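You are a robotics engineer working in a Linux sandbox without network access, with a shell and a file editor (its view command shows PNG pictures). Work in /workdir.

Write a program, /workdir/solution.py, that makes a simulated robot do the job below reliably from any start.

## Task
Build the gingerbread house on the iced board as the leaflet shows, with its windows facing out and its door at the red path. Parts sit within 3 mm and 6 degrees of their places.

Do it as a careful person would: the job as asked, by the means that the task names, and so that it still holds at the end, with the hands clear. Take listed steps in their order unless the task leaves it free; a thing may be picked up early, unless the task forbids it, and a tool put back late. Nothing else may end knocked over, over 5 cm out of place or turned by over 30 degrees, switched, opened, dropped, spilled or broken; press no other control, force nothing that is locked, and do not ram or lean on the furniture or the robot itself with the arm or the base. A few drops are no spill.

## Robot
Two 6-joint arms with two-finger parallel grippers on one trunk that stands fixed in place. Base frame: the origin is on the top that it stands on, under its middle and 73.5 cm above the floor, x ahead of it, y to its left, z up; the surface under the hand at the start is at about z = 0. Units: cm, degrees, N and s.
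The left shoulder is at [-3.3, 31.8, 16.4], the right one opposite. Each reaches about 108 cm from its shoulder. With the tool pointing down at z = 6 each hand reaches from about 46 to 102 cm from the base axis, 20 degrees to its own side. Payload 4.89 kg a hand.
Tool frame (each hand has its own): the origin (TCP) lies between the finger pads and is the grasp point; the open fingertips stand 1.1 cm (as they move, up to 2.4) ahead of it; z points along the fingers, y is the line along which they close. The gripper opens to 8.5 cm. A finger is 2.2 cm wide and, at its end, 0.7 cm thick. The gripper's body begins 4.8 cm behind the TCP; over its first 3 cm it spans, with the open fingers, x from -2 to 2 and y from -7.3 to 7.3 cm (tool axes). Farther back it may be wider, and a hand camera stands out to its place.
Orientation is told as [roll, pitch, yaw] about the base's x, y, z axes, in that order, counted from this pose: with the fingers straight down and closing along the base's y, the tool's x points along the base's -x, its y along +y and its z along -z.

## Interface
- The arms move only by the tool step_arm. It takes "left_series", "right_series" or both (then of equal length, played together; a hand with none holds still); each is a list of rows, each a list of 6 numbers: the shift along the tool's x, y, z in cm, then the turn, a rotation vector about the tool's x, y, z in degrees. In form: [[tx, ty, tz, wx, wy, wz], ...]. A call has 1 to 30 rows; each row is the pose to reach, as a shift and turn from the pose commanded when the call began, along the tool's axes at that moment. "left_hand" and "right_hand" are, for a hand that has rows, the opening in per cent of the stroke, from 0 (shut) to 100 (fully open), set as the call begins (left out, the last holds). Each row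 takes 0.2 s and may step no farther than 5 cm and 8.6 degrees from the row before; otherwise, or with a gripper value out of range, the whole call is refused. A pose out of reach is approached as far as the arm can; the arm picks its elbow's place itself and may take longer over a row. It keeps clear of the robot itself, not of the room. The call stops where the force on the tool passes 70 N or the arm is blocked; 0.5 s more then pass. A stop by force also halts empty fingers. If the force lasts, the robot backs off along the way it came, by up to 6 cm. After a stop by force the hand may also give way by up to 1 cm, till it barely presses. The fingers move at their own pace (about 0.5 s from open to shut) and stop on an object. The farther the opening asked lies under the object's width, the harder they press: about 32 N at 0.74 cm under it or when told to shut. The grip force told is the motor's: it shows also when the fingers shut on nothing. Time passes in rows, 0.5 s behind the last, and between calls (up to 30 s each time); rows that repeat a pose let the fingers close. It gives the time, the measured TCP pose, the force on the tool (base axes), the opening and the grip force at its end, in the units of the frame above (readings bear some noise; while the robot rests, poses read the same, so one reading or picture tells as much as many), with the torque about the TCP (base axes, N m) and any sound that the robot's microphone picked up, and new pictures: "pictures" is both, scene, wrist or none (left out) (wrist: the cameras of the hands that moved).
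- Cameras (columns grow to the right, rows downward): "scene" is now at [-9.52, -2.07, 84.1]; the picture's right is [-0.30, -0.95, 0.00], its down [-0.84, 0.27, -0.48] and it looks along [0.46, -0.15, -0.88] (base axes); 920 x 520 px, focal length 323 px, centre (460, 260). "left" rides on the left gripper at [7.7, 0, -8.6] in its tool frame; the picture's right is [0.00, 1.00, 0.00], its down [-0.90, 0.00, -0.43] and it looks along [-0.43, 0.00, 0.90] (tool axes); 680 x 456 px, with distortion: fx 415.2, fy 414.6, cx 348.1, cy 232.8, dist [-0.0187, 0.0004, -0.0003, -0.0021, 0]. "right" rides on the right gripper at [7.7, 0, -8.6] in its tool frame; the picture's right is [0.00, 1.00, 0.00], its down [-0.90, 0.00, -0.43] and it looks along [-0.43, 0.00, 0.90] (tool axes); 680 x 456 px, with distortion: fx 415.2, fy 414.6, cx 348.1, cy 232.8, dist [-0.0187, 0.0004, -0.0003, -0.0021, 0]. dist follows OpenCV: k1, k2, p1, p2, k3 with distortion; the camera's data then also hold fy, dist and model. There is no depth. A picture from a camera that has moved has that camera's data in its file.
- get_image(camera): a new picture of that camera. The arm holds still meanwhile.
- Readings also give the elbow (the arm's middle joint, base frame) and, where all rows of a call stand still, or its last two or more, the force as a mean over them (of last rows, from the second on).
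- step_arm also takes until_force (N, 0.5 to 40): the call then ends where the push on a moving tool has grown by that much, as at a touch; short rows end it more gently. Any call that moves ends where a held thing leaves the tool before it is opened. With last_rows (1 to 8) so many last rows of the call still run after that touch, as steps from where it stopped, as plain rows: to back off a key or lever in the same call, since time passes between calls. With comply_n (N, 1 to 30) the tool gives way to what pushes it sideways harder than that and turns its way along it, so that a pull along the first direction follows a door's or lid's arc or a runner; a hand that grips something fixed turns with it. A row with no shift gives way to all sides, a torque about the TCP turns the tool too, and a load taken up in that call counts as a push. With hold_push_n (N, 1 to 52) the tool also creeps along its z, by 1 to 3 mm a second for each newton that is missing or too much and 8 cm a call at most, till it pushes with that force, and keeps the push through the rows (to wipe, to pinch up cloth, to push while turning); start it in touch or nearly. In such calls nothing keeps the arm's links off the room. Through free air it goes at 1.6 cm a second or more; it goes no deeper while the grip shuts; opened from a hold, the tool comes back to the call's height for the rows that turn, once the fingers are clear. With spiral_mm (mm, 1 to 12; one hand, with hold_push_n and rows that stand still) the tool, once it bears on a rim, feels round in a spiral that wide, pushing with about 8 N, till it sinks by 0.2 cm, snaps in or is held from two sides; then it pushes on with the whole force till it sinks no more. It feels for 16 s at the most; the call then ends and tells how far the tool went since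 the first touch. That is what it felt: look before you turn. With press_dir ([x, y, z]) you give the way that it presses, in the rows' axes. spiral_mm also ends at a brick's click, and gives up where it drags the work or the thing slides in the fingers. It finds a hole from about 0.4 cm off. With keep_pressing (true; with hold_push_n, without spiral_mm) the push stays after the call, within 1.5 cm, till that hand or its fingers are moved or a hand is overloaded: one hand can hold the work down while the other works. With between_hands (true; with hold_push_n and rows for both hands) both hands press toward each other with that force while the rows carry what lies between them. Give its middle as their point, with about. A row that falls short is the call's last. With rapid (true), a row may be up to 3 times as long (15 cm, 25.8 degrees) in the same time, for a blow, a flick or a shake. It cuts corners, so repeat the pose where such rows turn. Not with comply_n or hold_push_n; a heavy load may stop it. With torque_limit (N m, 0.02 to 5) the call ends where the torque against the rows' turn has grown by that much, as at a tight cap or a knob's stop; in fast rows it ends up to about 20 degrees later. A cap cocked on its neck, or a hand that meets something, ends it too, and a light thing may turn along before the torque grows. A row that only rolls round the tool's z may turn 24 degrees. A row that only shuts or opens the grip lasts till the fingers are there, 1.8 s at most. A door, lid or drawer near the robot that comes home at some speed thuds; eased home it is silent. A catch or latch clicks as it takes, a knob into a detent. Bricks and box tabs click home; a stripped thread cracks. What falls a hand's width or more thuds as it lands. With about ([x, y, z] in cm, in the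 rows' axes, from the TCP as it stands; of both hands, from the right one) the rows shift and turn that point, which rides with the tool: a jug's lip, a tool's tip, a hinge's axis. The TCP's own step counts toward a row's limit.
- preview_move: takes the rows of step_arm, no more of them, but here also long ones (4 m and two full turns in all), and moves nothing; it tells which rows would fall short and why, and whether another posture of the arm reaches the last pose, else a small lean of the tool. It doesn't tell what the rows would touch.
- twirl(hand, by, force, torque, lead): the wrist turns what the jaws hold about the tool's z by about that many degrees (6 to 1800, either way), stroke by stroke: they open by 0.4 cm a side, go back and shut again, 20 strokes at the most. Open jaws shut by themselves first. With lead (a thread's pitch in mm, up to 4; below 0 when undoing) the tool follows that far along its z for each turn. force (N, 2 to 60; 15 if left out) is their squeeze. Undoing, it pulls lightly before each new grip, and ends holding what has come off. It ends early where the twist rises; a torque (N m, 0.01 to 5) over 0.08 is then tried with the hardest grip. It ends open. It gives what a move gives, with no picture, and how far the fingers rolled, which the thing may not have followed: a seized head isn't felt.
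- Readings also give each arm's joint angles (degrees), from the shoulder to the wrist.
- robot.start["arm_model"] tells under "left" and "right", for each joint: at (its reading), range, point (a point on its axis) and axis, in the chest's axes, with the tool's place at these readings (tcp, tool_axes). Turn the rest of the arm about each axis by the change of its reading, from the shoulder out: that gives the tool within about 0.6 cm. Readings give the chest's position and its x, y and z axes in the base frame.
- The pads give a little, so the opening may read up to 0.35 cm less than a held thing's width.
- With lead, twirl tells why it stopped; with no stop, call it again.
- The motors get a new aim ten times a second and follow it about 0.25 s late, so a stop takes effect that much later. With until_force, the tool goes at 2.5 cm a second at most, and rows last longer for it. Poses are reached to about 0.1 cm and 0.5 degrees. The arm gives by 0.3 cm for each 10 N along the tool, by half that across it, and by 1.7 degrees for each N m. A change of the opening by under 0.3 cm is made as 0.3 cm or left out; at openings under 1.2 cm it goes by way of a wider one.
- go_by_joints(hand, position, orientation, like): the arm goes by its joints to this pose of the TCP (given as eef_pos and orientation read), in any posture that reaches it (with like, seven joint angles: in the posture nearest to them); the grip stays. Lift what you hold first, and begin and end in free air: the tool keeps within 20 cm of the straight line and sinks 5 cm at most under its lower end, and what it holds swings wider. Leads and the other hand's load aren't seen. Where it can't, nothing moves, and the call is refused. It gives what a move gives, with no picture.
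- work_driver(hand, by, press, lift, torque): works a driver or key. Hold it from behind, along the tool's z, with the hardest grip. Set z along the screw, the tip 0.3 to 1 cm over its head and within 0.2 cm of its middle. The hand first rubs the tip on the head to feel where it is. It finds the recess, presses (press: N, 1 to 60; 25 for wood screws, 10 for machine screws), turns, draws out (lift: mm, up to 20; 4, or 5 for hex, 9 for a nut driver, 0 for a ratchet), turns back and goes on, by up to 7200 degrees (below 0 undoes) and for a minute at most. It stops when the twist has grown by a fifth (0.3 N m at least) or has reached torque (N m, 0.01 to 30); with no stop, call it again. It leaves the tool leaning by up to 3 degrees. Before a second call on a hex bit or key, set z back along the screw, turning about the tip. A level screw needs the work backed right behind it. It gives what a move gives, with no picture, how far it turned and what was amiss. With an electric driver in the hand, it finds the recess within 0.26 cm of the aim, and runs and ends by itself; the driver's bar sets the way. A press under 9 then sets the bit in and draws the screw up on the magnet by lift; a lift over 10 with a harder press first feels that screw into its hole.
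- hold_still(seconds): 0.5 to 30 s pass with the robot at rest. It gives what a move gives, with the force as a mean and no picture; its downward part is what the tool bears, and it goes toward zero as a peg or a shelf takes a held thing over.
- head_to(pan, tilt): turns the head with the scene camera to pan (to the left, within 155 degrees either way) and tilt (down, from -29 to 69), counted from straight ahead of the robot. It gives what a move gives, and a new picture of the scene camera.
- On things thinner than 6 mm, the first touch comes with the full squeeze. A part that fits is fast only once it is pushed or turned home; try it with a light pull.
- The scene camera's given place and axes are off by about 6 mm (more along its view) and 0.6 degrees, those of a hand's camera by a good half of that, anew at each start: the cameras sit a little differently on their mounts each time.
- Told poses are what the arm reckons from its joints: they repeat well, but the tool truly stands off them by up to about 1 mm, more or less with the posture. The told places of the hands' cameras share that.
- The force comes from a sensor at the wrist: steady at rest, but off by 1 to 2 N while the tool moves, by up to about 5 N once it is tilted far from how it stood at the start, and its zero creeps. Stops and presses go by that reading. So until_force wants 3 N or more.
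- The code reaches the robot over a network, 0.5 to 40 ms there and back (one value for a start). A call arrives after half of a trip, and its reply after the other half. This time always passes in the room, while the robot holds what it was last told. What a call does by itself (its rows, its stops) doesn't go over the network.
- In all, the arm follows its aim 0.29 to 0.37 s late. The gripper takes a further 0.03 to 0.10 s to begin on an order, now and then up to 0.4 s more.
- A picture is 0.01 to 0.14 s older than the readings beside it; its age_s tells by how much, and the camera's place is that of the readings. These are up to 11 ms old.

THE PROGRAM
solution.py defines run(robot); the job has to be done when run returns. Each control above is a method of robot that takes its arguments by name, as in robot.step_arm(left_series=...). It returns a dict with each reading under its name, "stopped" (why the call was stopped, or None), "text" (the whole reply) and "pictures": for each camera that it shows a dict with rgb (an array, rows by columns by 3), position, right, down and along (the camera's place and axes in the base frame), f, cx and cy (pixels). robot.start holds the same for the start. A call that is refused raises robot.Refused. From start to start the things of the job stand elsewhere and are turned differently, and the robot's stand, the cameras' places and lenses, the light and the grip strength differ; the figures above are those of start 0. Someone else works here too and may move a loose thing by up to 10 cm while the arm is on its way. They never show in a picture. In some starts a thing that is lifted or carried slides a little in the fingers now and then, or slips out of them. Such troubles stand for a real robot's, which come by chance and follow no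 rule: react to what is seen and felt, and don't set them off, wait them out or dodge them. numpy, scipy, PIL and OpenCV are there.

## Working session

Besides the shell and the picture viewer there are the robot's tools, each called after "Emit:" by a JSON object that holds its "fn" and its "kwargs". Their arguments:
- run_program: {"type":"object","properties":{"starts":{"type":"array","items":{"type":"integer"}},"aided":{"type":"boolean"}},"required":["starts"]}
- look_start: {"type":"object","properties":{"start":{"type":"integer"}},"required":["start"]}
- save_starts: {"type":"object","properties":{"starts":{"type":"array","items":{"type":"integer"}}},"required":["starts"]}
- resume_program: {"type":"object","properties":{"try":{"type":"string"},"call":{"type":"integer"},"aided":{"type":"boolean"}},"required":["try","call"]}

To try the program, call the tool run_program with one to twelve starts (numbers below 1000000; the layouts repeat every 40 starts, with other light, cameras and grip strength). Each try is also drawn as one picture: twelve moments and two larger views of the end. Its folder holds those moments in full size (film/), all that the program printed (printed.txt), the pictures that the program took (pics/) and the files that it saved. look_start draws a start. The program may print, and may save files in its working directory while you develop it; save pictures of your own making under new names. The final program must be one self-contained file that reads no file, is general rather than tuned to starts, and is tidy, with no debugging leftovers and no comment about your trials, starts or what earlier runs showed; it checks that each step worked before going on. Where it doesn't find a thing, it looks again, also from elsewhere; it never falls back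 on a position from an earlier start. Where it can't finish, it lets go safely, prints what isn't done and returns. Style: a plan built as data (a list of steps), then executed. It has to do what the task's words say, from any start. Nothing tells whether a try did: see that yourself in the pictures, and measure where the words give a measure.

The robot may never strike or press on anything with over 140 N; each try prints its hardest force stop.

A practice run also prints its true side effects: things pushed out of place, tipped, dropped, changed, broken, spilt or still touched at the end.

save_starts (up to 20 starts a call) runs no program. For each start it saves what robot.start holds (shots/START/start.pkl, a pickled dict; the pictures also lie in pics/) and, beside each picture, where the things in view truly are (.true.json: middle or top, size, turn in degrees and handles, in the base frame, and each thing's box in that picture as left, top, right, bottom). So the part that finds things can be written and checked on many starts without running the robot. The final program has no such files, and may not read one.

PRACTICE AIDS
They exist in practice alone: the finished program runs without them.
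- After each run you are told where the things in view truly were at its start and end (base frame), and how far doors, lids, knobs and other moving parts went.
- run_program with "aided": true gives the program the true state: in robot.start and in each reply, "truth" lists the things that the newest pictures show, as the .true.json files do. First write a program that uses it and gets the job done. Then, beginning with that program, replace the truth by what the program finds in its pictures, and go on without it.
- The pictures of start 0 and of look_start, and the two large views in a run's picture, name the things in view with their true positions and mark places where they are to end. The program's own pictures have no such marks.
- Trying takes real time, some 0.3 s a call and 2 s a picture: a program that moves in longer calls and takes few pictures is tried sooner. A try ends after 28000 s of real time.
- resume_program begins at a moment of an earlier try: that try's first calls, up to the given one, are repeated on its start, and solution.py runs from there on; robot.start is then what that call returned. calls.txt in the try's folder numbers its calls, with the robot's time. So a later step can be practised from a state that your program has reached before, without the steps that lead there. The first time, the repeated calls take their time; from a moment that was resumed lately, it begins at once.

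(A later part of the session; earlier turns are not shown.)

```bash
cd /workdir; cat src/f_site.py
```

```text
# ------------------------------------------------------------------ the site

@dataclass(eq=False)
class Thing:
    """A thing on the site, or a place for one."""
    shape: Shape
    place: np.ndarray               # its pose, counted from its holder's if it has one
    holder: object = None           # a rack, the board or an arm
    kind: Kind = None
    depth: float = 0.0              # how far it sticks in its holder
    askew: bool = False             # it may lie or lean in any way
    pictures: list = field(default_factory=list)        # that show it where it is
    lost: bool = False              # it is somewhere near its pose
    faint: bool = False             # it is there, though pictures from close by hardly show it
    step: Step = None               # the step that it has fulfilled
    grasp: Grasp = None             # by which it is held

    @property
    def pose(self):
        return self.place if self.holder is None else self.holder.pose @ self.place

    @property
    def middle(self):
        return apply(self.pose, corners(self.shape)).mean(0)

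    @property
    def way_out(self):
        return self.pose[:3, 2] if self.depth else Z

    def around(self, reach):
        return Region(pose(self.middle), (-reach, -reach), (reach, reach))

    def at(self, place, holder=None, depth=0.0):
        """A place for this thing."""
        return Thing(self.shape, place, holder, self.kind, depth)

    def go(self, spot):
        self.place, self.holder, self.depth = spot.place, spot.holder, spot.depth
        self.askew, self.pictures, self.lost, self.faint = spot.askew, [], False, False

    def mislay(self):
        self.go(self.at(self.pose))
        self.lost, self.step = True, None

    def put(self, place):
        self.place = place if self.holder is None else inverse(self.holder.pose) @ place

    def offset(self, place):
        """How far its middle lies from where this pose would have it, and by what angle it is turned."""
        angle = apart(self.pose, place)[1]
        if self.shape is LOLLIPOP:
            angle = np.degrees(np.arccos(min(self.pose[:3, 2] @ place[:3, 2], 1)))
        return np.array([np.linalg.norm(apply(place @ inverse(self.pose), self.middle) - self.middle), angle])


def levelled(place):
    """The lollipop looks alike all round its stick: the same pose, with its x axis level."""
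    level = unit(np.cross(Z, place[:3, 2]))
    return pose(place[:3, 3], np.c_[level, np.cross(place[:3, 2], level), place[:3, 2]])


class Site:
    """What is known of the things on the table."""

    def __init__(self):
        self.things, self.bench = [], None

    def all(self, shape):
        return [thing for thing in self.things if thing.shape is shape]

    def on(self, holder):
        return [thing for thing in self.things if thing.holder is holder]

    def whole(self, thing):
        return loaded(thing.shape, [(part.shape, part.place) for part in self.on(thing)])

    def scene(self, but=None):
        return [(thing.shape.solids, thing.pose) for thing in self.things
                if not thing.lost and (but is None or but not in (thing, thing.holder))]

    def blocks(self, but=None):
        """The room that the other things take, with a reserve round those whose place is less sure."""
        blocks = []
        for thing in self.things:
            if thing is not but:
                loose = thing.holder is None and thing.kind is not None
                reserve, measure = (0.6, 2.0) if thing.shape is LEAFLET else (2 if thing.lost else 0.2 * loose, 1.0)
                blocks += [(low - reserve, high + reserve, thing.pose @ frame, measure)
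                           for low, high, frame in thing.shape.blocks]
        return blocks

    def keep_out(self):
        if self.bench is None:
            return [(np.array(low), np.array(high), np.eye(4), 1.0) for low, high in UNSEEN_ROOM]
        boxes = KEEP_OUT if self.all(LEAFLET) else KEEP_OUT + [UNSEEN_LEAFLET]
        return [(np.array(low), np.array(high), self.bench, 1.0) for low, high in boxes]

    def area(self):
        return Region(self.bench, *KIT_AREA)

    def rests(self, shape):
        """The poses, at the origin, in which a thing may stand or lie on the table."""
        if shape is LEAFLET:
            return [turn(Z, heading(self.bench) + yaw) for yaw in (0, -15, 15)]
        rest = next((step.kind.rest for step in PLAN if step.kind.shape is shape), np.eye(4))
        return [turn(Z, yaw) @ rest for yaw in np.arange(0, shape.period, 20)]

    def missing(self):
        """The shapes still to be found, the large ones first."""
        wanted = [PLATE_RACK, BOARD, LEAFLET, TREE_RACK]
        wanted += [step.kind.shape for step in PLAN if step.kind.rest is not None]
        for thing in self.things:
            if thing.shape in wanted:
                wanted.remove(thing.shape)
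        return wanted

    def spot(self, picture, shape, region):
        """The likeliest thing of this shape that is not yet known, and how well the picture bears it out."""
        whole = loaded(shape, [(kind.shape, slot) for kind, slot in SLOTS.get(shape, [])])
        place, mark = identify(picture, whole, self.rests(shape), region, self.scene())
        kind = next((step.kind for step in PLAN if step.kind.shape is shape), None)
        return Thing(shape, place, kind=kind, pictures=[picture]), mark

    def add(self, thing):
        self.things += [thing] + [Thing(kind.shape, slot, thing, kind, SLOT_DEPTH)
                                  for kind, slot in SLOTS.get(thing.shape, [])]

    def exposed(self):
        """The parts that are set and that no other locks in."""
        done = [thing for thing in self.things if thing.step is not None]
        return [part for part in done if part.step.layer == max(other.step.layer for other in done)]

    def seats(self, step):
        return [Thing(step.kind.shape, seat, self.all(BOARD)[0], step.kind, step.depth) for seat in step.seats]

    def next_seats(self, part):
        return [seat for step in self.undone()[:1] if step.kind is part.kind for seat in self.seats(step)]

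    def undone(self):
        return [step for step in PLAN if all(thing.step is not step for thing in self.things)]

    def slots(self, part):
        """The free places in the racks for this part."""
        return [part.at(slot, rack, SLOT_DEPTH) for rack in self.things for kind, slot in SLOTS.get(rack.shape, [])
                if kind is part.kind
                and all(apart(slot, other.place)[0] > 1 for other in self.on(rack) if other is not part)]

    def measure(self, pictures, thing, doubt, slacks, start=None, pivot=None):
        """The thing's pose as the pictures show it near where it should be, and the share of its borders found."""
        start, best = thing.pose if start is None else start, (None, -1)
        for slack in slacks:
            place, fit = fit_pose(self.whole(thing), pictures, start, doubt, slack, self.scene(thing), pivot)
            best = (place, fit.share) if fit.share > best[1] + 0.05 else best
            if best[1] > 0.65:
                break
        return best

    def seen(self, picture, holder):
        """Where the picture shows the board or rack, which is known to be about in its place."""
        place, share = self.measure([picture], holder, (0.15, 0.15, 0.12, 0.15, 0.15, 0.3), (0.3,))
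        return place if share > 0.42 else holder.pose

    def aligned(self, picture, holder):
        """The picture, with its camera's place set right by where it shows the board or rack."""
        aligned = copy(picture)
        aligned.camera = holder.pose @ inverse(self.seen(picture, holder)) @ picture.camera
        return aligned

    def sits(self, pictures, part):
        """Whether the pictures show the part where it was left."""
        foot = pose(apply(part.pose, corners(part.shape)[:, 2].min() * Z))
        if part.shape is LOLLIPOP:
            place, share = trace(part.shape, pictures, part.pose, foot, (0, 0, 0.35, 14, 14, 0), self.scene(part))
        else:
            place, share = self.measure(pictures, part, (0.12, 0.12, 0.3, 4, 4, 2), (0.4, 1.0), pivot=foot)
            each = [self.measure([picture], part, np.repeat([0.03, 0.3], 3), (0.1,), place)[1] for picture in pictures]
            share = min(share, sorted(each)[-2:][0] + 0.1)
        return len(pictures) > 1 and share > 0.55 and (part.offset(place) < TOLERANCE).all()

    def refind(self, picture, thing):
        """Follows a thing that stands or lies on the table to where the picture shows it; tells whether it does."""
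        rest = np.eye(4) if thing.kind is None else thing.kind.rest
        level = shift(*thing.pose[:2, 3]) @ turn(Z, heading(thing.pose @ inverse(rest))) @ rest
        tilt = 5 if thing.shape is LOLLIPOP else 0.2
        place, share = self.measure([picture], thing, (0.4, 0.4, 0.06, tilt, tilt, 3), (0.25, 0.6, 1.4), level)
        if share < 0.45:
            place, mark = identify(picture, self.whole(thing), self.rests(thing.shape), thing.around(13), self.scene(thing))
            if mark < 0.38:
                return thing.faint and share > 0.12
        thing.place = levelled(self.stick([picture], thing, place)[0]) if thing.shape is LOLLIPOP else place
        return True

    def stick(self, pictures, lollipop, place):
        """Sets the lollipop's pose right by the edges of its stick, which hardly shows by its colour."""
        return trace(LOLLIPOP, pictures, place, place, (0.11, 0.11, 0.11, 18, 18, 0), self.scene(lollipop))

    def seek(self, pictures, part):
        """The likeliest pose of a part that may lie in any way, and from 0 to 1 how well the pictures bear it out."""
        scene = self.scene(part)
        spots = self.slots(part) + [self.seats(step)[0] for step in self.undone() if step.kind is part.kind]
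        hints = [part.pose] + [spot.pose for spot in spots if part.offset(spot.pose)[0] < 9]
        found = [vouch(pictures, part.shape, place, scene) for place in hints]
        if max(mark for _, mark in found) < 0.6:
            solid = [(low, high, thing.pose @ frame) for thing in self.things for low, high, frame in thing.shape.blocks
                     if thing is not part and not thing.lost]
            views = [Surprise(picture, scene, self.area()) for picture in pictures]
            found += [vouch(pictures, part.shape, place, scene)
                      for place in guesses(views, part.shape, Clearance(part.middle, solid))]
        place, mark = max(found, key=lambda pair: pair[1])
        return self.stick(pictures, part, place)[0] if part.shape is LOLLIPOP else place, mark
```

```bash
cd /workdir; cat src/g_scout.py
```

```text
# -------------------------------------------------------- getting about, looking

class Scout:
    """Moves the arms about the site, one at a time, and finds what is on it."""

    def __init__(self, robot):
        self.link, self.site = Link(robot), Site()
        self.arms = [Arm(self.link, side) for side in ("left", "right")]

    @property
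    def board(self):
        return self.site.all(BOARD)[0]

    def other(self, arm):
        return self.arms[arm is self.arms[0]]

    def load(self, arm):
        return next(iter(self.site.on(arm)), None)

    def space(self, arm, but=None, parked=True):
        """The arm's room, with the other arm parked or where it is."""
        other = self.other(arm)
        body = other.body(PARKED[other.side] if parked else other.joints) + [0, 0, 0, 1]
        body[:7, 3] += 0.3                  # the robot itself keeps well off its bases
        return Space(arm.linkage, self.site.keep_out() + self.site.blocks(but), np.vstack([MAST, body]))

    def drive(self, arm, joints, width=None, look=False, space=None):
        """Moves the arm by a free way, which it gives; the fingers go to the given opening where they have room."""
        part = self.load(arm)
        load = None if part is None else load_balls(part.shape, part.place)
        space, change = space or self.space(arm, part, parked=False), width is not None and abs(width - arm.width) > 0.3
        if change and space.gap(arm.joints, width)[0] > 1:
            arm.grip(width)
            change = False
        way = space.route(arm.joints, joints, arm.width, load, arm.trail)
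        if way is None or Space(arm.linkage, [], space.rest).gap(joints, arm.width, load)[0] < -0.5:
            raise Setback(f"found no free way for the {arm.side} arm")
        arm.trail = []
        if not arm.follow(arm.sweep(way), look=look and not change):
            raise Setback(f"the {arm.side} arm was stopped on its way")
        if change:
            arm.grip(width, look)
        return way

    def park(self, arm):
        if np.abs(arm.joints - PARKED[arm.side]).max() > 3 and self.load(arm) is None:
            self.drive(arm, np.array(PARKED[arm.side], float))

    def make_room(self, arm):
        """Parks the other arm; if this one is in its way, this one goes first."""
        try:
            self.park(self.other(arm))
        except Setback:
            (self.step_aside if self.load(arm) else self.park)(arm)
            self.park(self.other(arm))

    def step_aside(self, arm):
        """Takes the held part to the nearest place that leaves the other arm a way home."""
        other, part = self.other(arm), self.load(arm)
        load, homeward = load_balls(part.shape, part.place), unit((arm.linkage.shoulder - arm.tool[:3, 3]) * [1, 1, 0])
        places = arm.linkage.joints([pose(way * homeward + up * Z) @ arm.tool @ shift(z=-back)
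                                     for way, up, back in product((0, 10, 20, 30), (0, 8, 16), (0, 8, 16))])
        places = places[self.space(arm, part, parked=False).gap(places, arm.width, load) > 2]
        for joints in places[np.argsort(span(places - arm.joints))]:
            space = self.space(other, part)
            space.rest = np.vstack([MAST, arm.body(joints) + [0, 0, 0, 1.3], *carried(arm.linkage.chain(joints)[0], load)])
            if space.route(other.joints, np.array(PARKED[other.side], float), other.width, tries=30):
                return self.drive(arm, joints)

    def travel(self, arm, tool, width=None):
        """Brings the tool there, with the other arm out of the way, and takes a picture."""
        self.make_room(arm)
        self.drive(arm, arm.linkage.joints(tool)[0], width, look=True)
        return arm.picture()

    def effort(self, arm, joints):
        """About how long it takes to get there, in tens of seconds."""
        other = self.other(arm)
        return (span(joints - arm.joints) + span(other.joints - PARKED[other.side])) / 200

    def views(self, arm, spots, distance, tilts=(0, -20, 20), space=None):
        """(effort, tool) for the free poses from which the arm's camera has one of the spots in its middle."""
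        aim = pose(-apply(arm.mount, distance * Z))
        tools = np.array([pose(spot) @ turn(Z, yaw) @ pose(axes=DOWN) @ turn(Y, tilt) @ aim
                          for spot, yaw, tilt in product(spots, range(0, 360, 30), tilts)])
        joints = arm.linkage.joints(tools)
        free = (space or self.space(arm)).gap(joints, STROKE) > 2
        return list(zip(self.effort(arm, joints[free]), tools[free]))

    def sees(self, arm, tool, points, but=None):
        """Which of the points the camera would show, past the things and the robot."""
        camera, other = tool @ arm.mount, self.other(arm)
        ahead = apply(inverse(camera), points)
        seen = (np.abs(ahead[:, 0]) < 0.7 * ahead[:, 2]) & (np.abs(ahead[:, 1] / ahead[:, 2] + 0.15) < 0.3)
        if seen.any():
            sight = np.linspace(points[seen], np.broadcast_to(camera[:3, 3], points[seen].shape), 12, axis=1)[:, 1:-3]
            sight = np.concatenate([sight, np.zeros((*sight.shape[:2], 1))], 2)
            limbs = [limb[0] for limb in arm.linkage.balls(arm.linkage.joints(tool))[1:3]]
            robot = np.vstack([MAST, other.body(PARKED[other.side]), *limbs])
            seen[seen] = (ball_gap(sight, robot) > 1) & (block_gap(sight, self.site.blocks(but)) > 0)
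        return seen

    def look_at(self, thing, distance, tilts=(0, -20, 20)):
        """A picture of the thing from the handiest place that shows it, else None."""
        return next(iter(self.look_round(thing, apply(thing.pose, thing.shape.spot), distance, tilts, 1)), None)

    def look_round(self, thing, spot, distance, tilts, count):
        """Pictures of a spot, from directions that differ as much as the room allows."""
        options, chosen = [], []
        for farther in (1, 1.3, 1.7):
            options += [(effort + 4 * farther, arm, tool) for arm in self.arms if self.load(arm) is None
                        for effort, tool in self.views(arm, [spot], farther * distance, tilts)
                        if self.sees(arm, tool, spot[None] + 2 * Z, thing)[0]]
            if len(options) >= 4 * count - 3:
                break
        sides = [unit((tool @ arm.mount)[:3, 3] - spot) for _, arm, tool in options]
        for _ in range(min(count, len(options))):
            chosen.append(max(set(range(len(options))) - set(chosen), key=lambda index: min(
                [8 * np.linalg.norm(sides[index] - sides[old]) for old in chosen], default=0) - options[index][0]))
        return [self.travel(*options[index][1:], STROKE)
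                for index in sorted(chosen, key=lambda index: options[index][1] is not options[chosen[0]][1])]

    def confirm(self, thing, distance, tilts=(0, -20, 20)):
        """Takes a better look at what may be a thing; gives it with its new mark."""
        picture = self.look_at(thing, distance, tilts)
        return (thing, 0.0) if picture is None else self.site.spot(picture, thing.shape, thing.around(14))

    def relocate(self, thing):
        """Looks from farther off for a thing that is not seen where it was."""
        before, thing.lost, thing.faint = thing.pose, True, False
        for distance in (34, 44, 26):
            picture = self.look_at(thing, distance)
            if picture is not None and self.site.refind(picture, thing):
                thing.lost, thing.faint = False, thing.offset(before)[0] < 0.5
                return
        raise Setback("something is not where it was")

    def retrieve(self, part):
        """Finds a part that has fallen or gone: by looking round its last place, then round anything unexplained."""
        for spot in chain([part.middle], self.leads(part)):
            part.put(pose(spot - part.middle) @ part.pose)
            pictures = self.look_round(part, np.r_[spot[:2], np.clip(spot[2] - 2, 1, 8)], 30, (5, -15, -30), 4)
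            place, mark = self.site.seek(pictures, part) if pictures else (None, 0)
            if mark > 0.3:
                return self.note(part, place, pictures)
        raise Setback(f"did not find the {part.kind.name}")

    def leads(self, part):
        """Spots of the kit's area where pictures show the part's colours and nothing known explains them."""
        tried = []
        for picture in self.scout(self.site.area(), 6):
            spots = picture.on_level(Surprise(picture, self.site.scene(), self.site.area()).patches(part.shape), 1.5)
            spots = spots[::len(spots) // 500 + 1]
            for old in tried:
                spots = spots[np.linalg.norm(spots - old, axis=1) > 7]
            crowd = (np.linalg.norm(spots[:, None] - spots, axis=2) < 3).sum(1)
            if crowd.max(initial=0) > 20:
                tried.append(spots[crowd.argmax()])
                yield tried[-1]

    def note(self, part, place, pictures):
        """Takes down where a part is seen: in its seat, in a rack, lying as it came, or askew."""
        part.go(Thing(part.shape, place, askew=True))
        part.pictures = pictures
        spots = [(spot, step) for step in self.site.undone() if step.kind is part.kind for spot in self.site.seats(step)]
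        for spot, step in spots + [(spot, None) for spot in self.site.slots(part)]:
            if (part.offset(spot.pose) < TOLERANCE).all():
                part.go(spot)
                part.step = step
                return
            if (part.offset(spot.pose) < (spot.depth + 0.8, 16)).all():
                part.depth = spot.depth
        if part.shape is LOLLIPOP and not part.depth:
            part.place = levelled(place)

    def scout(self, region, count=9):
        """Pictures of the region, each of what has been seen least so far."""
        cells = region.grid(4, 1.0)
        worth = np.ones(len(cells))
        for _ in range(count):
            options = [(effort, arm, tool) for arm in self.arms
                       for effort, tool in self.views(arm, region.grid(12), 42)]
            options = options[::len(options) // 150 + 1]
            if not options:
                return
            seen = [self.sees(arm, tool, cells) for _, arm, tool in options]
            best = np.argmax([worth[shown].sum() / (2 + option[0]) for shown, option in zip(seen, options)])
            worth[seen[best]] *= 0.1
            yield self.travel(*options[best][1:], STROKE)

    def find_bench(self):
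        """Clears the head's view and finds the plate rack, from which the bench is laid out."""
        for arm in self.arms:
            arm.follow(arm.line(shift(z=max(0, 42 - arm.tool[2, 3])) @ arm.tool))
        for arm in self.arms:
            self.park(arm)
        ahead = Region(np.eye(4), (10, -70), (62, 45))
        overviews = (Picture(self.link.call("head_to", pan=pan, tilt=tilt)["pictures"]["scene"])
                     for pan, tilt in ((-25, 58), (10, 50), (-55, 50)))
        for picture in chain(overviews, self.scout(ahead)):
            rack, mark = self.site.spot(picture, PLATE_RACK, ahead)
            if mark > 0.3:
                self.site.bench = rack.pose
                rack, mark = self.confirm(rack, 40, (0, -20))
            self.site.bench = None
            if mark > 0.38:
                self.site.bench = pose(rack.pose[:3, 3] * [1, 1, 0]) @ turn(Z, heading(rack.pose))
                return self.site.add(rack)
        raise Setback("found no rack with the walls and gables")

    def take_stock(self):
        """Looks over the kit's area till everything is found."""
        pictures = self.scout(self.site.area())
        while self.site.missing():
            picture = next(pictures, None)
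            if picture is None:
                raise Setback("did not find all of the kit")
            for shape in self.site.missing():
                thing, mark = self.site.spot(picture, shape, self.site.area())
                if 0.1 < mark < 0.45 and BOARD not in self.site.missing():
                    thing, mark = self.confirm(thing, *((48, (-20, -35)) if shape is LEAFLET else (26,)))
                    mark += 0.07
                if mark >= 0.45:
                    self.site.add(thing)

    def calibrate(self, arm):
        """Finds how the camera truly sits on the hand, from varied views of the board or the plate rack."""
        for model in (self.board, self.site.all(PLATE_RACK)[0]):
            spots = apply(model.pose, np.c_[rectangle(4.5, 3.5), np.full(4, 2)])
            options = [tool for _, tool in sorted(self.views(arm, spots, 24), key=lambda view: view[0])]
            if len(options) >= 12:
                break
        else:
            return
        tools = options[:1]
        while len(tools) < 6:
            tools.append(max(options, key=lambda tool: min(np.dot(apart(tool, old), [4, 1]) for old in tools)))
        tools.sort(key=lambda tool: arm.linkage.joints(tool)[0, 5] * np.sign(-arm.joints[5]))
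        pictures = [self.travel(arm, tool, STROKE) for tool in tools]
        if model is self.board:
            model.place = max((model.place, model.place @ turn(Z, 180)), key=partial(path_shown, pictures))
        flat = pose(model.pose[:3, 3] * [1, 1, 0]) @ turn(Z, heading(model.pose))
        fit = fit_views(self.site.whole(model), pictures,
                        lambda row: [(flat @ from_row(row[:6]), each.tool @ arm.mount @ from_row(row[6:]))
                                     for each in pictures],
                        (1, 1, 0.06, 0.1, 0.1, 3, 0.4, 0.4, 0.4, 0.5, 0.5, 0.5), 1.2, self.site.scene(model))
        if fit.share < 0.5:
            self.relocate(model)
            raise Setback("the views of the board disagree")
        model.place, arm.mount = flat @ from_row(fit.values[:6]), arm.mount @ from_row(fit.values[6:])
        arm.calibrated = True
        for thing in self.site.on(None):
            for picture in thing.pictures:
                if picture.arm is arm and thing is not model:
                    picture.camera = picture.tool @ arm.mount
                    self.site.refind(picture, thing)

    def prepare(self):
        """Makes sure that the bench and the kit are known and that the cameras are calibrated."""
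        if self.site.bench is None:
            self.find_bench()
        self.take_stock()
        for arm in sorted(self.arms, key=lambda arm: self.effort(arm, arm.joints)):
            if not arm.calibrated:
                self.calibrate(arm)
        lost = [thing for thing in self.site.things if thing.lost]
        for thing in lost:
            (self.retrieve if thing.kind else self.relocate)(thing)
        if any(thing.step is None for thing in lost):       # it may have struck others as it fell
            self.inspect()

    def inspect(self):
        """Looks round the house, and more closely at any part that does not seem to sit right any more."""
        parts = self.site.exposed()
        pictures = self.look_round(self.board, apply(self.board.pose, 5 * Z), 30, (-15, -30), 4) if parts else []
        for picture in pictures[:1]:
            self.site.refind(picture, self.board)
        pictures = [self.site.aligned(picture, self.board) for picture in pictures]
        for part in parts:
            if not self.site.sits(pictures, part):
                part.mislay()
                self.retrieve(part)
```

```bash
cd /workdir; cat src/d_motion.py; cat dev/tail.py
```

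```text
# ------------------------------------------------------- arms and free space

JOINT_LIMITS = np.array([[-170, -95, 14, -66, 12, -175], [170, 112, 159, 273, 168, 175]])
PARKED = {"left": (0, -15, 90, 75, 90, 0), "right": (-160, -10, 90, 80, 90, 0)}
STROKE = 8.48
CEILING = 50                        # the tool keeps under the head
MAST = np.vstack([np.linspace((0, 0, 10, 2.2), (-16, 0, 80, 2.2), 30), np.linspace((-10, 0, 9, 2), (5.5, 0, 9, 2), 9),
                  [(0, 0, 0, 4.8), (0, 0, 4, 4.3)]])
GRIPPER_BODY = np.array([(0, y, -7, 2.1) for y in (-2.2, 0, 2.2)] + [(0, 0, -12.5, 4.3), (0, 0, -17, 4.6)]
                        + [(-4.1, y, z, 1.8) for y in (-0.7, 0.7) for z in (-9.6, -11.3)]
                        + [(5.2, 0, -11.5, 1), (7.9, 0, -10, 2)])


def hand_balls(width):
    """Balls (x, y, z, radius) in the tool's frame that hold the gripper and its camera."""
    tip, pad = fingertip(width), width / 2
    top = [np.interp(width, [0, 2.1, 4.2, 8.5], values) for values in ([5.8, 6.15, 6.4, 6.5], [-6.35, -6.95, -7.5, -8.9])]
    finger = [(x, pad + 0.35, tip - back, 0.37) for x in (-0.74, 0.74) for back in (0.37, 1.2, 2.4)]
    finger += [(0, pad + 0.7, tip - back, 0.7) for back in (1.2, 2.4, 3.6)]
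    finger += [(x, *knuckle, 0.65) for x in (-1.2, 0, 1.2) for knuckle in np.linspace((pad + 2.75, tip - 5), top, 6)]
    return np.vstack([finger, np.multiply(finger, [1, -1, 1, 1]), GRIPPER_BODY])


def load_balls(shape, place):
    """Balls in the tool's frame over a held thing."""
    points = [apply(place @ frame, list(product(*(np.linspace(a, b, int((b - a) / 3) + 2) for a, b in zip(low, high)))))
              for low, high, frame in shape.blocks]
    return np.c_[np.vstack(points), np.full(sum(map(len, points)), 0.1)]


def carried(tools, balls):
    """Balls of the tool's frame in the base frame, for each pose of the tool."""
    places = balls[:, :3] @ tools[:, :3, :3].transpose(0, 2, 1) + tools[:, None, :3, 3]
    return np.concatenate([places, np.broadcast_to(balls[:, 3:], (*places.shape[:2], 1))], 2)


def ball_gap(balls, others):
    """For each pose, the least gap between two sets of balls."""
    first, second = balls[..., :3], np.swapaxes(others[..., :3], -1, -2)
    squares = (first ** 2).sum(-1)[..., None] - 2 * first @ second + (second ** 2).sum(-2)[..., None, :]
    return (np.sqrt(np.abs(squares)) - balls[..., 3:] - others[..., None, :, 3]).min((1, 2))


def block_gap(balls, blocks):
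    """For each pose, the least gap between balls and any of the blocks, each in its own measure; at most 9."""
    gap = np.minimum(4 * (balls[..., 2] - balls[..., 3]).min(1), 9)        # the table may be grazed
    bounds = list(product(*zip((balls[..., :3] - balls[..., 3:]).min((0, 1)), (balls[..., :3] + balls[..., 3:]).max((0, 1)))))
    for low, high, frame, measure in blocks:
        back = inverse(frame)
        points = apply(back, bounds)
        if np.maximum(low - points.max(0), points.min(0) - high).max() > measure * gap.max():
            continue
        gap = np.minimum(gap, (block_distance(apply(back, balls[..., :3]), low, high) - balls[..., 3]).min(1) / measure)
    return gap


def span(change):
    """How large a change of the joint angles is; the outer joints count for less."""
    return np.abs(change * np.array([1, 1, 1, 0.6, 0.5, 0.3])).max(-1)


class Linkage:
    """One arm's geometry, with the elbow up."""

    def __init__(self, side):
        self.sign = 1 if side == "right" else -1
        self.shoulder = np.array([6, -42 * self.sign, 16.39])

    def chain(self, joints):
        """For rows of joint angles: the tool's poses, the sideways axis, the elbow and the wrist's joints."""
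        swing, lift, bend, nod, lean, roll = np.radians(np.atleast_2d(joints)).T[..., None]
        ahead = np.cos(swing) * X + self.sign * np.sin(swing) * Y
        aside = self.sign * np.cross(Z, ahead)
        pitch = lift + bend - nod
        out = ahead * np.cos(pitch) - Z * np.sin(pitch)
        tool_z = aside * np.cos(lean) - (Z * np.cos(pitch) + ahead * np.sin(pitch)) * np.sin(lean)
        tool_x = -out * np.cos(roll) - self.sign * np.cross(tool_z, out) * np.sin(roll)
        elbow = self.shoulder + 42.5 * (ahead * np.sin(lift) + Z * np.cos(lift))
        first = elbow + 39.2 * (ahead * np.sin(lift + bend) + Z * np.cos(lift + bend))
        second = first + 13.4 * aside
        third = second + 10 * out
        tools = np.tile(np.eye(4), (len(out), 1, 1))
        tools[:, :3] = np.stack([tool_x, np.cross(tool_z, tool_x), tool_z, third + 24.2 * tool_z], 2)
        return tools, aside, elbow, first, second, third

    def joints(self, tools):
        """The joint angles for poses of the tool; not a number where a pose is out of reach."""
        tools = np.reshape(tools, (-1, 4, 4))
        tool_x, tool_z = tools[:, :3, 0], tools[:, :3, 2]
        wrist = tools[:, :3, 3] - 24.2 * tool_z - self.shoulder
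        with np.errstate(invalid="ignore"):
            swing = self.sign * np.arctan2(wrist[:, 1], wrist[:, 0]) - np.arcsin(13.4 / np.hypot(*wrist.T[:2]))
            swing = (swing + np.pi) % (2 * np.pi) - np.pi
            ahead = np.cos(swing)[:, None] * X + self.sign * np.sin(swing)[:, None] * Y
            lean = np.arccos(np.clip(self.sign * (np.cross(Z, ahead) * tool_z).sum(1), -1, 1))
            pitch = np.arctan2(-(tool_z * ahead).sum(1), -tool_z[:, 2])
            out = ahead * np.cos(pitch)[:, None] - Z * np.sin(pitch)[:, None]
            far, high = ((wrist - 10 * out) * ahead).sum(1), (wrist - 10 * out)[:, 2]
            bend = np.arccos((far ** 2 + high ** 2 - 42.5 ** 2 - 39.2 ** 2) / (2 * 42.5 * 39.2))
            lift = np.arctan2(far, high) - np.arctan2(39.2 * np.sin(bend), 42.5 + 39.2 * np.cos(bend))
            roll = np.arctan2(-self.sign * (np.cross(tool_z, out) * tool_x).sum(1), -(out * tool_x).sum(1))
        return np.degrees([swing, lift, bend, lift + bend - pitch, lean, roll]).T

    def balls(self, joints):
        """The tool's poses, and balls over the arm: base and upper arm, forearm, wrist."""
        tools, aside, elbow, first, second, third = self.chain(joints)

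        def limb(start, end, radius, count):
            places = np.linspace(start, end, count, axis=1)
            return np.concatenate([places, np.full((*places.shape[:2], 1), radius)], 2)

        shoulder = np.broadcast_to(self.shoulder, elbow.shape)
        upper = [limb(shoulder - 14 * Z, shoulder + Z, 6.8, 4), limb(shoulder + 5 * aside, shoulder + 15 * aside, 6.5, 3),
                 limb(shoulder + 13.8 * aside, elbow + 13.8 * aside, 5.5, 10), limb(elbow + 15 * aside, elbow, 6.3, 4)]
        wrist = [limb(first - aside, second, 4.4, 5), limb(second, third, 4.4, 3),
                 limb(third - tools[:, :3, 2], third + 4 * tools[:, :3, 2], 4.4, 2)]
        return tools, np.hstack(upper), limb(elbow + 0.7 * aside, first + 0.7 * aside, 4.4, 10), np.hstack(wrist)


class Space:
    """Tells how freely one arm stands among blocks and the rest of the robot."""

    def __init__(self, linkage, blocks, rest):
        self.linkage, self.blocks, self.rest = linkage, blocks, rest

    def gap(self, joints, width, load=None):
        """For each row of joint angles, the room left round the hand; links and joints keep a reserve."""
        joints = np.atleast_2d(joints)
        gaps = np.minimum(joints - JOINT_LIMITS[0], JOINT_LIMITS[1] - joints).min(1) / 3 - 0.7
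        gaps[np.isnan(gaps)] = -99
        good = gaps > 0
        if good.any():
            tools, upper, fore, wrist = self.linkage.balls(joints[good])
            hand = carried(tools, hand_balls(width) if load is None else np.vstack([hand_balls(width), load]))
            links = np.hstack([upper[:, 10:], fore, wrist])
            off_axis = np.hypot(*(wrist[:, 7, :2] - self.linkage.shoulder[:2]).T)
            gaps[good] = np.min([gaps[good], block_gap(hand, self.blocks), block_gap(links, self.blocks) - 1,
                                 CEILING - tools[:, 2, 3], 2 * (off_axis - 15.5),
                                 ball_gap(np.hstack([upper[:, 5:], fore, wrist, hand]), self.rest) - 1.4,
                                 ball_gap(np.hstack([wrist, hand]), upper[:, :15]) - 2.3,
                                 ball_gap(hand, fore) - 2.3], axis=0)
        return gaps

    def route(self, start, goal, width, load=None, trail=(), tries=500):
        """Joint angles to pass on a free way: straight, over things, back along the trail or round them; else None."""
        ends = np.array([start, goal])
        room = self.gap(ends, width, load)

        def passable(first, last, clearance=1.8):
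            """The way has to keep well clear, less so just at its ends."""
            joints = np.linspace(first, last, int(span(last - first) / 1.2) + 2)
            wanted = np.minimum((room + 0.1 * span(joints[:, None] - ends)).min(1) - 0.15, clearance)
            return all((self.gap(joints[some], width, load) >= wanted[some]).all()
                       for some in (slice(None, None, 7), slice(None)))

        tools, chance = self.linkage.chain(ends)[0], np.random.default_rng(0)
        ways = [[start, goal]]
        for height in tools[:, 2, 3].min() + np.array([3, 6, 10, 15, 22, 30, 38]):
            over = self.linkage.joints([shift(z=max(height - tool[2, 3], 0)) @ tool for tool in tools])
            ways += [] if np.isnan(over).any() else [[start, *over, goal]]
        for clearance, way in [*product((3.2, 1.8), ways), *[(0.5, [start, *trail[::-1], goal])] * (len(trail) > 0)]:
            if all(passable(*leg, clearance) for leg in zip(way, way[1:])):
                return way
        trees = [[[start]], [[goal]]]           # ways that grow from both ends till they meet
        for index in range(tries):
            own, opposite = trees[index % 2], trees[1 - index % 2]
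            way = own[chance.integers(len(own)) * (index % 6 > 1)]
            new = way[-1] + chance.uniform(5, 30) * chance.normal([0, -0.3, 0, -0.2, 0, 0], 0.7)
            if passable(way[-1], new):
                own.append(way + [new])
                for rest in sorted(opposite, key=lambda rest: span(rest[-1] - new))[:3]:
                    if passable(new, rest[-1]):
                        return (own[-1] + rest[::-1])[::1 - 2 * (index % 2)]
        return None


class Arm:
    """Moves one arm and takes its camera's pictures."""

    def __init__(self, link, side):
        self.link, self.side, self.linkage = link, side, Linkage(side)
        self.latest = Picture(link.robot.start["pictures"][side])
        self.mount = inverse(self.tool) @ self.latest.camera
        self.calibrated = False
        self.trail = []                     # the joint angles by which it came to watch the other hand
        self.table = (0, None)              # the most table that a picture has shown, and its tone

    def reading(self, name):
        return np.array(self.link.state[f"{self.side}_{name}"], float)

    @property
    def tool(self):
        turned = Rotation.from_euler("xyz", self.reading("orientation"), degrees=True)
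        return pose(self.reading("eef_pos"), turned.as_matrix() @ DOWN)

    pose = tool                             # as the holder of a part

    @property
    def joints(self):
        joints = self.linkage.joints(self.tool)[0]
        return np.delete(self.reading("joint angles"), 2) if np.isnan(joints).any() else joints

    @property
    def width(self):
        return float(self.reading("grip_width"))

    def body(self, joints):
        tools, *links = self.linkage.balls(joints)
        return np.hstack([*links, carried(tools, hand_balls(self.width))])[0]

    def cover(self):
        """The arm as it hides things from the other hand's camera."""
        balls = np.vstack([self.linkage.balls(self.joints)[3][0], carried(self.tool[None], GRIPPER_BODY)[0]])
        return [(finger_solids(self.width), self.tool), ([Ball(None, ball[3], ball[:3]) for ball in balls], np.eye(4))]

    def follow(self, poses, width=None, look=False, **options):
        """Plays poses of the tool, one a row; tells whether it got through them."""
        poses = list(poses) + [poses[-1]] * (2 if look else 0)
        if width is not None:
            options[f"{self.side}_hand"] = float(np.clip(100 * width / STROKE, 0, 100))
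        while poses:
            back, rows = inverse(self.tool), []
            while poses and len(rows) < 30 and (not rows or np.linalg.norm(rows[-1][3:]) < 140):
                rows.append(to_row(back @ poses.pop(0)).tolist())
            options["pictures"] = "wrist" if look and not poses else "none"
            reply = self.link.call("step_arm", **{f"{self.side}_series": rows}, **options)
            if reply["stopped"] or "out of reach" in reply["text"]:
                return False
        return True

    def line(self, goal, step=4.0, start=None):
        start = self.tool if start is None else start
        row = to_row(inverse(start) @ goal)
        count = int(max(np.linalg.norm(row[:3]) / step, np.linalg.norm(row[3:]) / min(7, 4 * step))) + 1
        return [start @ from_row(row * (i + 1) / count) for i in range(count)]

    def sweep(self, stations, step=4.2):
        """Poses of the tool as the joints go evenly from station to station."""
        poses = []
        for first, last in zip(stations, stations[1:]):
            tools = self.linkage.chain(np.linspace(first, last, 40))[0]
            steps = np.array([apart(a, b) for a, b in zip(tools, tools[1:])]) / [step, 1.7 * step]
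            effort = np.r_[0, np.maximum(steps.max(1), np.abs(last - first).max() / 39 / 9 + 1e-9).cumsum()]
            shares = np.interp(np.linspace(0, effort[-1], int(effort[-1]) + 2)[1:], effort, np.linspace(0, 1, 40))
            poses += list(self.linkage.chain(first + np.r_[shares, 1][:, None] * (last - first))[0])
        return poses

    def grip(self, width, look=False):
        self.follow([self.tool] * 2, width, look)

    def holds(self, grip):
        return self.reading("finger_force") >= 0.3 * grip.hold

    def back_off(self, distance):
        self.follow(self.line(self.tool @ shift(z=-distance), 1.5), look=True)

    def picture(self):
        """What the hand's camera shows now."""
        if self.side not in self.link.state["pictures"]:
            self.link.call("step_arm", **{f"{self.side}_series": [[0.0] * 6] * 2}, pictures="wrist")
        self.latest = Picture(self.link.state["pictures"][self.side])
        self.table = max((self.latest.table, self.latest.tint), self.table, key=lambda seen: seen[0])
        self.latest.tint = self.table[1]
        return self.view_from(self.tool)

    def view_from(self, tool):
        """The latest picture as if it were taken with the tool there."""
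        picture = copy(self.latest)
        picture.arm, picture.tool, picture.camera = self, tool, tool @ self.mount
        picture.cover = [(finger_solids(self.width), tool)]
        return picture


class Link:
    """The robot and its latest reply."""

    def __init__(self, robot):
        self.robot, self.state = robot, robot.start

    def call(self, control, **arguments):
        try:
            self.state = getattr(self.robot, control)(**arguments)
        except self.robot.Refused as refusal:
            raise Setback(f"the robot refused a move: {refusal}")
        return self.state


# ---- dev logging
import pickle, time, traceback, io
np.set_printoptions(precision=2, suppress=True, linewidth=200)
LOG, TXT, CALLS, B = [], [], [0], []
NAME = {WALL: 'gingerbread wall', BOARD: 'iced stone board', DOOR_GABLE: 'door gable', WINDOW_GABLE: 'window gable', ROOF: 'gingerbread roof',
        WAFER: 'pink ridge wafer', CHIMNEY: 'red chimney', TREE: 'biscuit tree', LOLLIPOP: 'orange lollipop', LEAFLET: 'gingerbread leaflet',
        PLATE_RACK: 'plate rack', TREE_RACK: 'tree rack'}
STACK = []
def note(*a, loud=False):
    s = f"[{CALLS[0]} {B[0].link.state['clock']:.0f}s] " + ' '.join(str(x) for x in a); TXT.append('  ' * len(STACK) + s)
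    if loud: print(s)
def brief(x):
    if isinstance(x, np.ndarray) and x.shape == (4, 4): return f"<{x[0,3]:.2f},{x[1,3]:.2f},{x[2,3]:.2f} h{heading(x):.1f} t{np.degrees(np.arccos(np.clip(abs(x[2,2]),0,1))):.1f}>"
    if isinstance(x, Thing): return NAME[x.shape].split()[-1] + ('' if x in B[0].site.things else brief(x.pose))
    if isinstance(x, Grasp): return f"grasp{x.grip.width}{brief(x.place)}"
    if isinstance(x, Grip): return ''
    if isinstance(x, Shape): return NAME.get(x, 'whole')
    if isinstance(x, Arm): return x.side
    if isinstance(x, (Kind, Step)): return x.name
    if isinstance(x, Move): return f"Move({x.cost:.2f} {x.arm.side} {brief(x.part)} {brief(x.part.pose)} {brief(x.grasp)} to {brief(x.goal)})"
    if isinstance(x, Fit): return f"Fit({x.values} share {x.share:.2f} n{x.count})"
    if isinstance(x, (Picture, Region)): return ''
    if isinstance(x, (tuple, list)): return '(' + ' '.join(brief(y) for y in x) + ')' if len(x) < 7 else '..'
    if isinstance(x, np.ndarray) and x.size > 8: return '..'
    if isinstance(x, float): return f'{x:.2f}'
    return str(x)
def spy(owner, name, head=True, nargs=9):
    g = globals(); f = g[name] if owner is None else getattr(owner, name)
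    def w(*a, **k):
        args = ' '.join(brief(x) for x in a[0 if owner is None else 1:][:nargs]); t = time.process_time()
        if head: note(name, args)
        STACK.append(name)
        try: r = f(*a, **k)
        except Setback as e:
            STACK.pop()
            if not getattr(e, 'told', 0): e.told = 1; note('SETBACK in', name, e)
            raise
        STACK.pop()
        if r is not None or not head: note(name, '' if head else args, '->', brief(r), f'cpu{time.process_time()-t:.1f}' if time.process_time() - t > 1 else '')
        return r
    g.__setitem__(name, w) if owner is None else setattr(owner, name, w)
for n in ('find_bench', 'calibrate', 'relocate', 'retrieve', 'inspect'): spy(Scout, n)
for n in [k for k in vars(Builder) if callable(getattr(Builder, k)) and k not in ('lower', 'pictures', 'check_hold', 'close_in', 'perform', 'poise', 'put_aside')]: spy(Builder, n)
spy(Builder, 'lower', False); spy(Planner, 'choose', False); spy(Site, 'seek', False, 0)
spy(None, 'identify', False, 2); spy(None, 'fit_held', False, 0); spy(None, 'trace', False, 0); spy(Site, 'sits', False, 2); spy(None, 'fit_views', False, 1); spy(Site, 'measure', False, 2)
_fv = fit_views; _raw = _fv.__closure__[[c for c in _fv.__code__.co_freevars].index('f')].cell_contents
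def fit_views(*a, **k): return (_raw if STACK and STACK[-1] in ('identify', 'fit_held', 'seek', 'measure') else _fv)(*a, **k)
_call = Link.call
def call(self, control, **k):
    r = _call(self, control, **k); CALLS[0] += 1; b = B[0]
    side = 'left' if 'left_series' in k else 'right' if 'right_series' in k else None
    if side and (r['stopped'] or 'out of reach' in r['text'] or 'until_force' in k or side + '_hand' in k and len(k[side + '_series']) <= 2):
        note('  .', side, 'w', r[side + '_grip_width'], 'f', r[side + '_finger_force'], 'F', r[side + '_contact_force'], 'z', r[side + '_eef_pos'][2], (r['stopped'] or '')[:70], 'OUT OF REACH' if 'out of reach' in r['text'] else '')
    for line in r['text'].split('\n'):
        if 'sound' in line.lower() or 'heard' in line.lower(): note('  SOUND', line[:100])
    st = {n: v for n, v in r.items() if n != 'pictures'}
    LOG.append(dict(call=CALLS[0], stack=list(STACK), side=side, args={n: v for n, v in k.items() if 'series' not in n}, state=st,
                    pics={c: {n: (v if n != 'rgb' else cv2.imencode('.png', np.asarray(v))[1]) for n, v in p.items()} for c, p in r['pictures'].items()},
                    mounts={a.side: a.mount for a in b.arms}, tints={a.side: a.table[1] for a in b.arms}, bench=b.site.bench,
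                    things=[(NAME[t.shape], t.pose, t.holder.side if isinstance(t.holder, Arm) else NAME[t.holder.shape] if t.holder else None) for t in b.site.things], lost=[i for i, t in enumerate(b.site.things) if t.lost]))
    if r.get('truth') and side:
        T = r['truth']['things'] if isinstance(r['truth'], dict) else r['truth']
        for part in b.site.on([a for a in b.arms if a.side == side][0]):
            c = corners(part.shape); mid = apply(part.pose, (c.min(0) + c.max(0)) / 2)
            near = [t for t in T if t['name'] == NAME[part.shape]]
            if near:
                t = min(near, key=lambda t: np.linalg.norm(t['centre'] - mid))
                note('  TRUE held off (tool)', (t['centre'] - mid) @ part.holder.tool[:3, :3], 'yaw', t['yaw'], 'tilt', t['tilt'], 'vs', brief(part.pose))
    return r
Link.call = call
def truths():
    T = B[0].link.state.get('truth') or []
    return T['things'] if isinstance(T, dict) else T
def mid_of(part, place=None):
    c = corners(part.shape); return apply(part.pose if place is None else place, (c.min(0) + c.max(0)) / 2)
_note = Scout.note
def noted(self, part, place, pictures):
    _note(self, part, place, pictures); near = [t for t in truths() if t['name'] == NAME[part.shape]]
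    t = min(near, key=lambda t: np.linalg.norm(t['centre'] - mid_of(part, place))) if near else None
    note('NOTED', brief(part), brief(place), part.step.name if part.step else f'askew {part.askew} depth {part.depth}', t and (t['centre'] - mid_of(part, place), t['yaw'], t['tilt']))
Scout.note = noted
def verdict(b):
    if 'truth' not in b.link.state or not b.site.all(BOARD): return
    seen = {}
    for p in range(2):
        b.link.call('head_to', pan=-25 - 10 * p, tilt=58)
        for t in truths(): seen[t['name'], tuple(t['centre'])] = t
    for e in LOG[::-1]:
        T = e['state'].get('truth') or []
        for t in T['things'] if isinstance(T, dict) else T:
            if t['name'] not in [k[0] for k in seen] or t['name'].split()[-1] in ('wall', 'tree') and sum(k[0] == t['name'] for k in seen) < 2 and all(np.linalg.norm(np.subtract(k[1], t['centre'])) > 3 for k in seen if k[0] == t['name']): seen[t['name'], tuple(t['centre'])] = t
    tb = [t for t in seen.values() if 'board' in t['name']][0]; P = shift(*tb['centre'][:2]) @ turn(Z, heading(b.board.pose)); bad = []
    for st in PLAN:
        seat = P @ st.seats[0]; m = mid_of(Thing(st.kind.shape, seat)); c = [t for t in seen.values() if t['name'] == NAME[st.kind.shape]]
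        t = min(c, key=lambda t: np.linalg.norm(t['centre'] - m)); d = np.linalg.norm(t['centre'] - m); dt = abs(t['tilt'] - 40 * (st.kind is ROOFS))
        dy = abs((t['yaw'] - heading(seat) + st.kind.shape.period / 2) % st.kind.shape.period - st.kind.shape.period / 2) * (st.kind is not LOLLIPOPS)
        if d > .3 or dt > 6 or dy > 6: bad.append(f'{st.name} off {d:.2f} tilt {dt} yaw {dy:.0f}')
    print('VERDICT', bad or 'OK'); note('VERDICT', str(bad or 'OK'))
_init = Scout.__init__
def init(self, robot): B[:] = [self]; _init(self, robot)
Scout.__init__ = init
_run = run
def run(robot):
    try: _run(robot); verdict(B[0])
    except Exception as e: print(traceback.format_exc()[-700:] if not isinstance(e, Setback) else '')
    finally:
        print('calls', CALLS[0], 'clock', B[0].link.state['clock'], 'cpu', round(time.process_time()))
        open('trace.txt', 'w').write('\n'.join(TXT)); pickle.dump(LOG, open('log.pkl', 'wb'))
```

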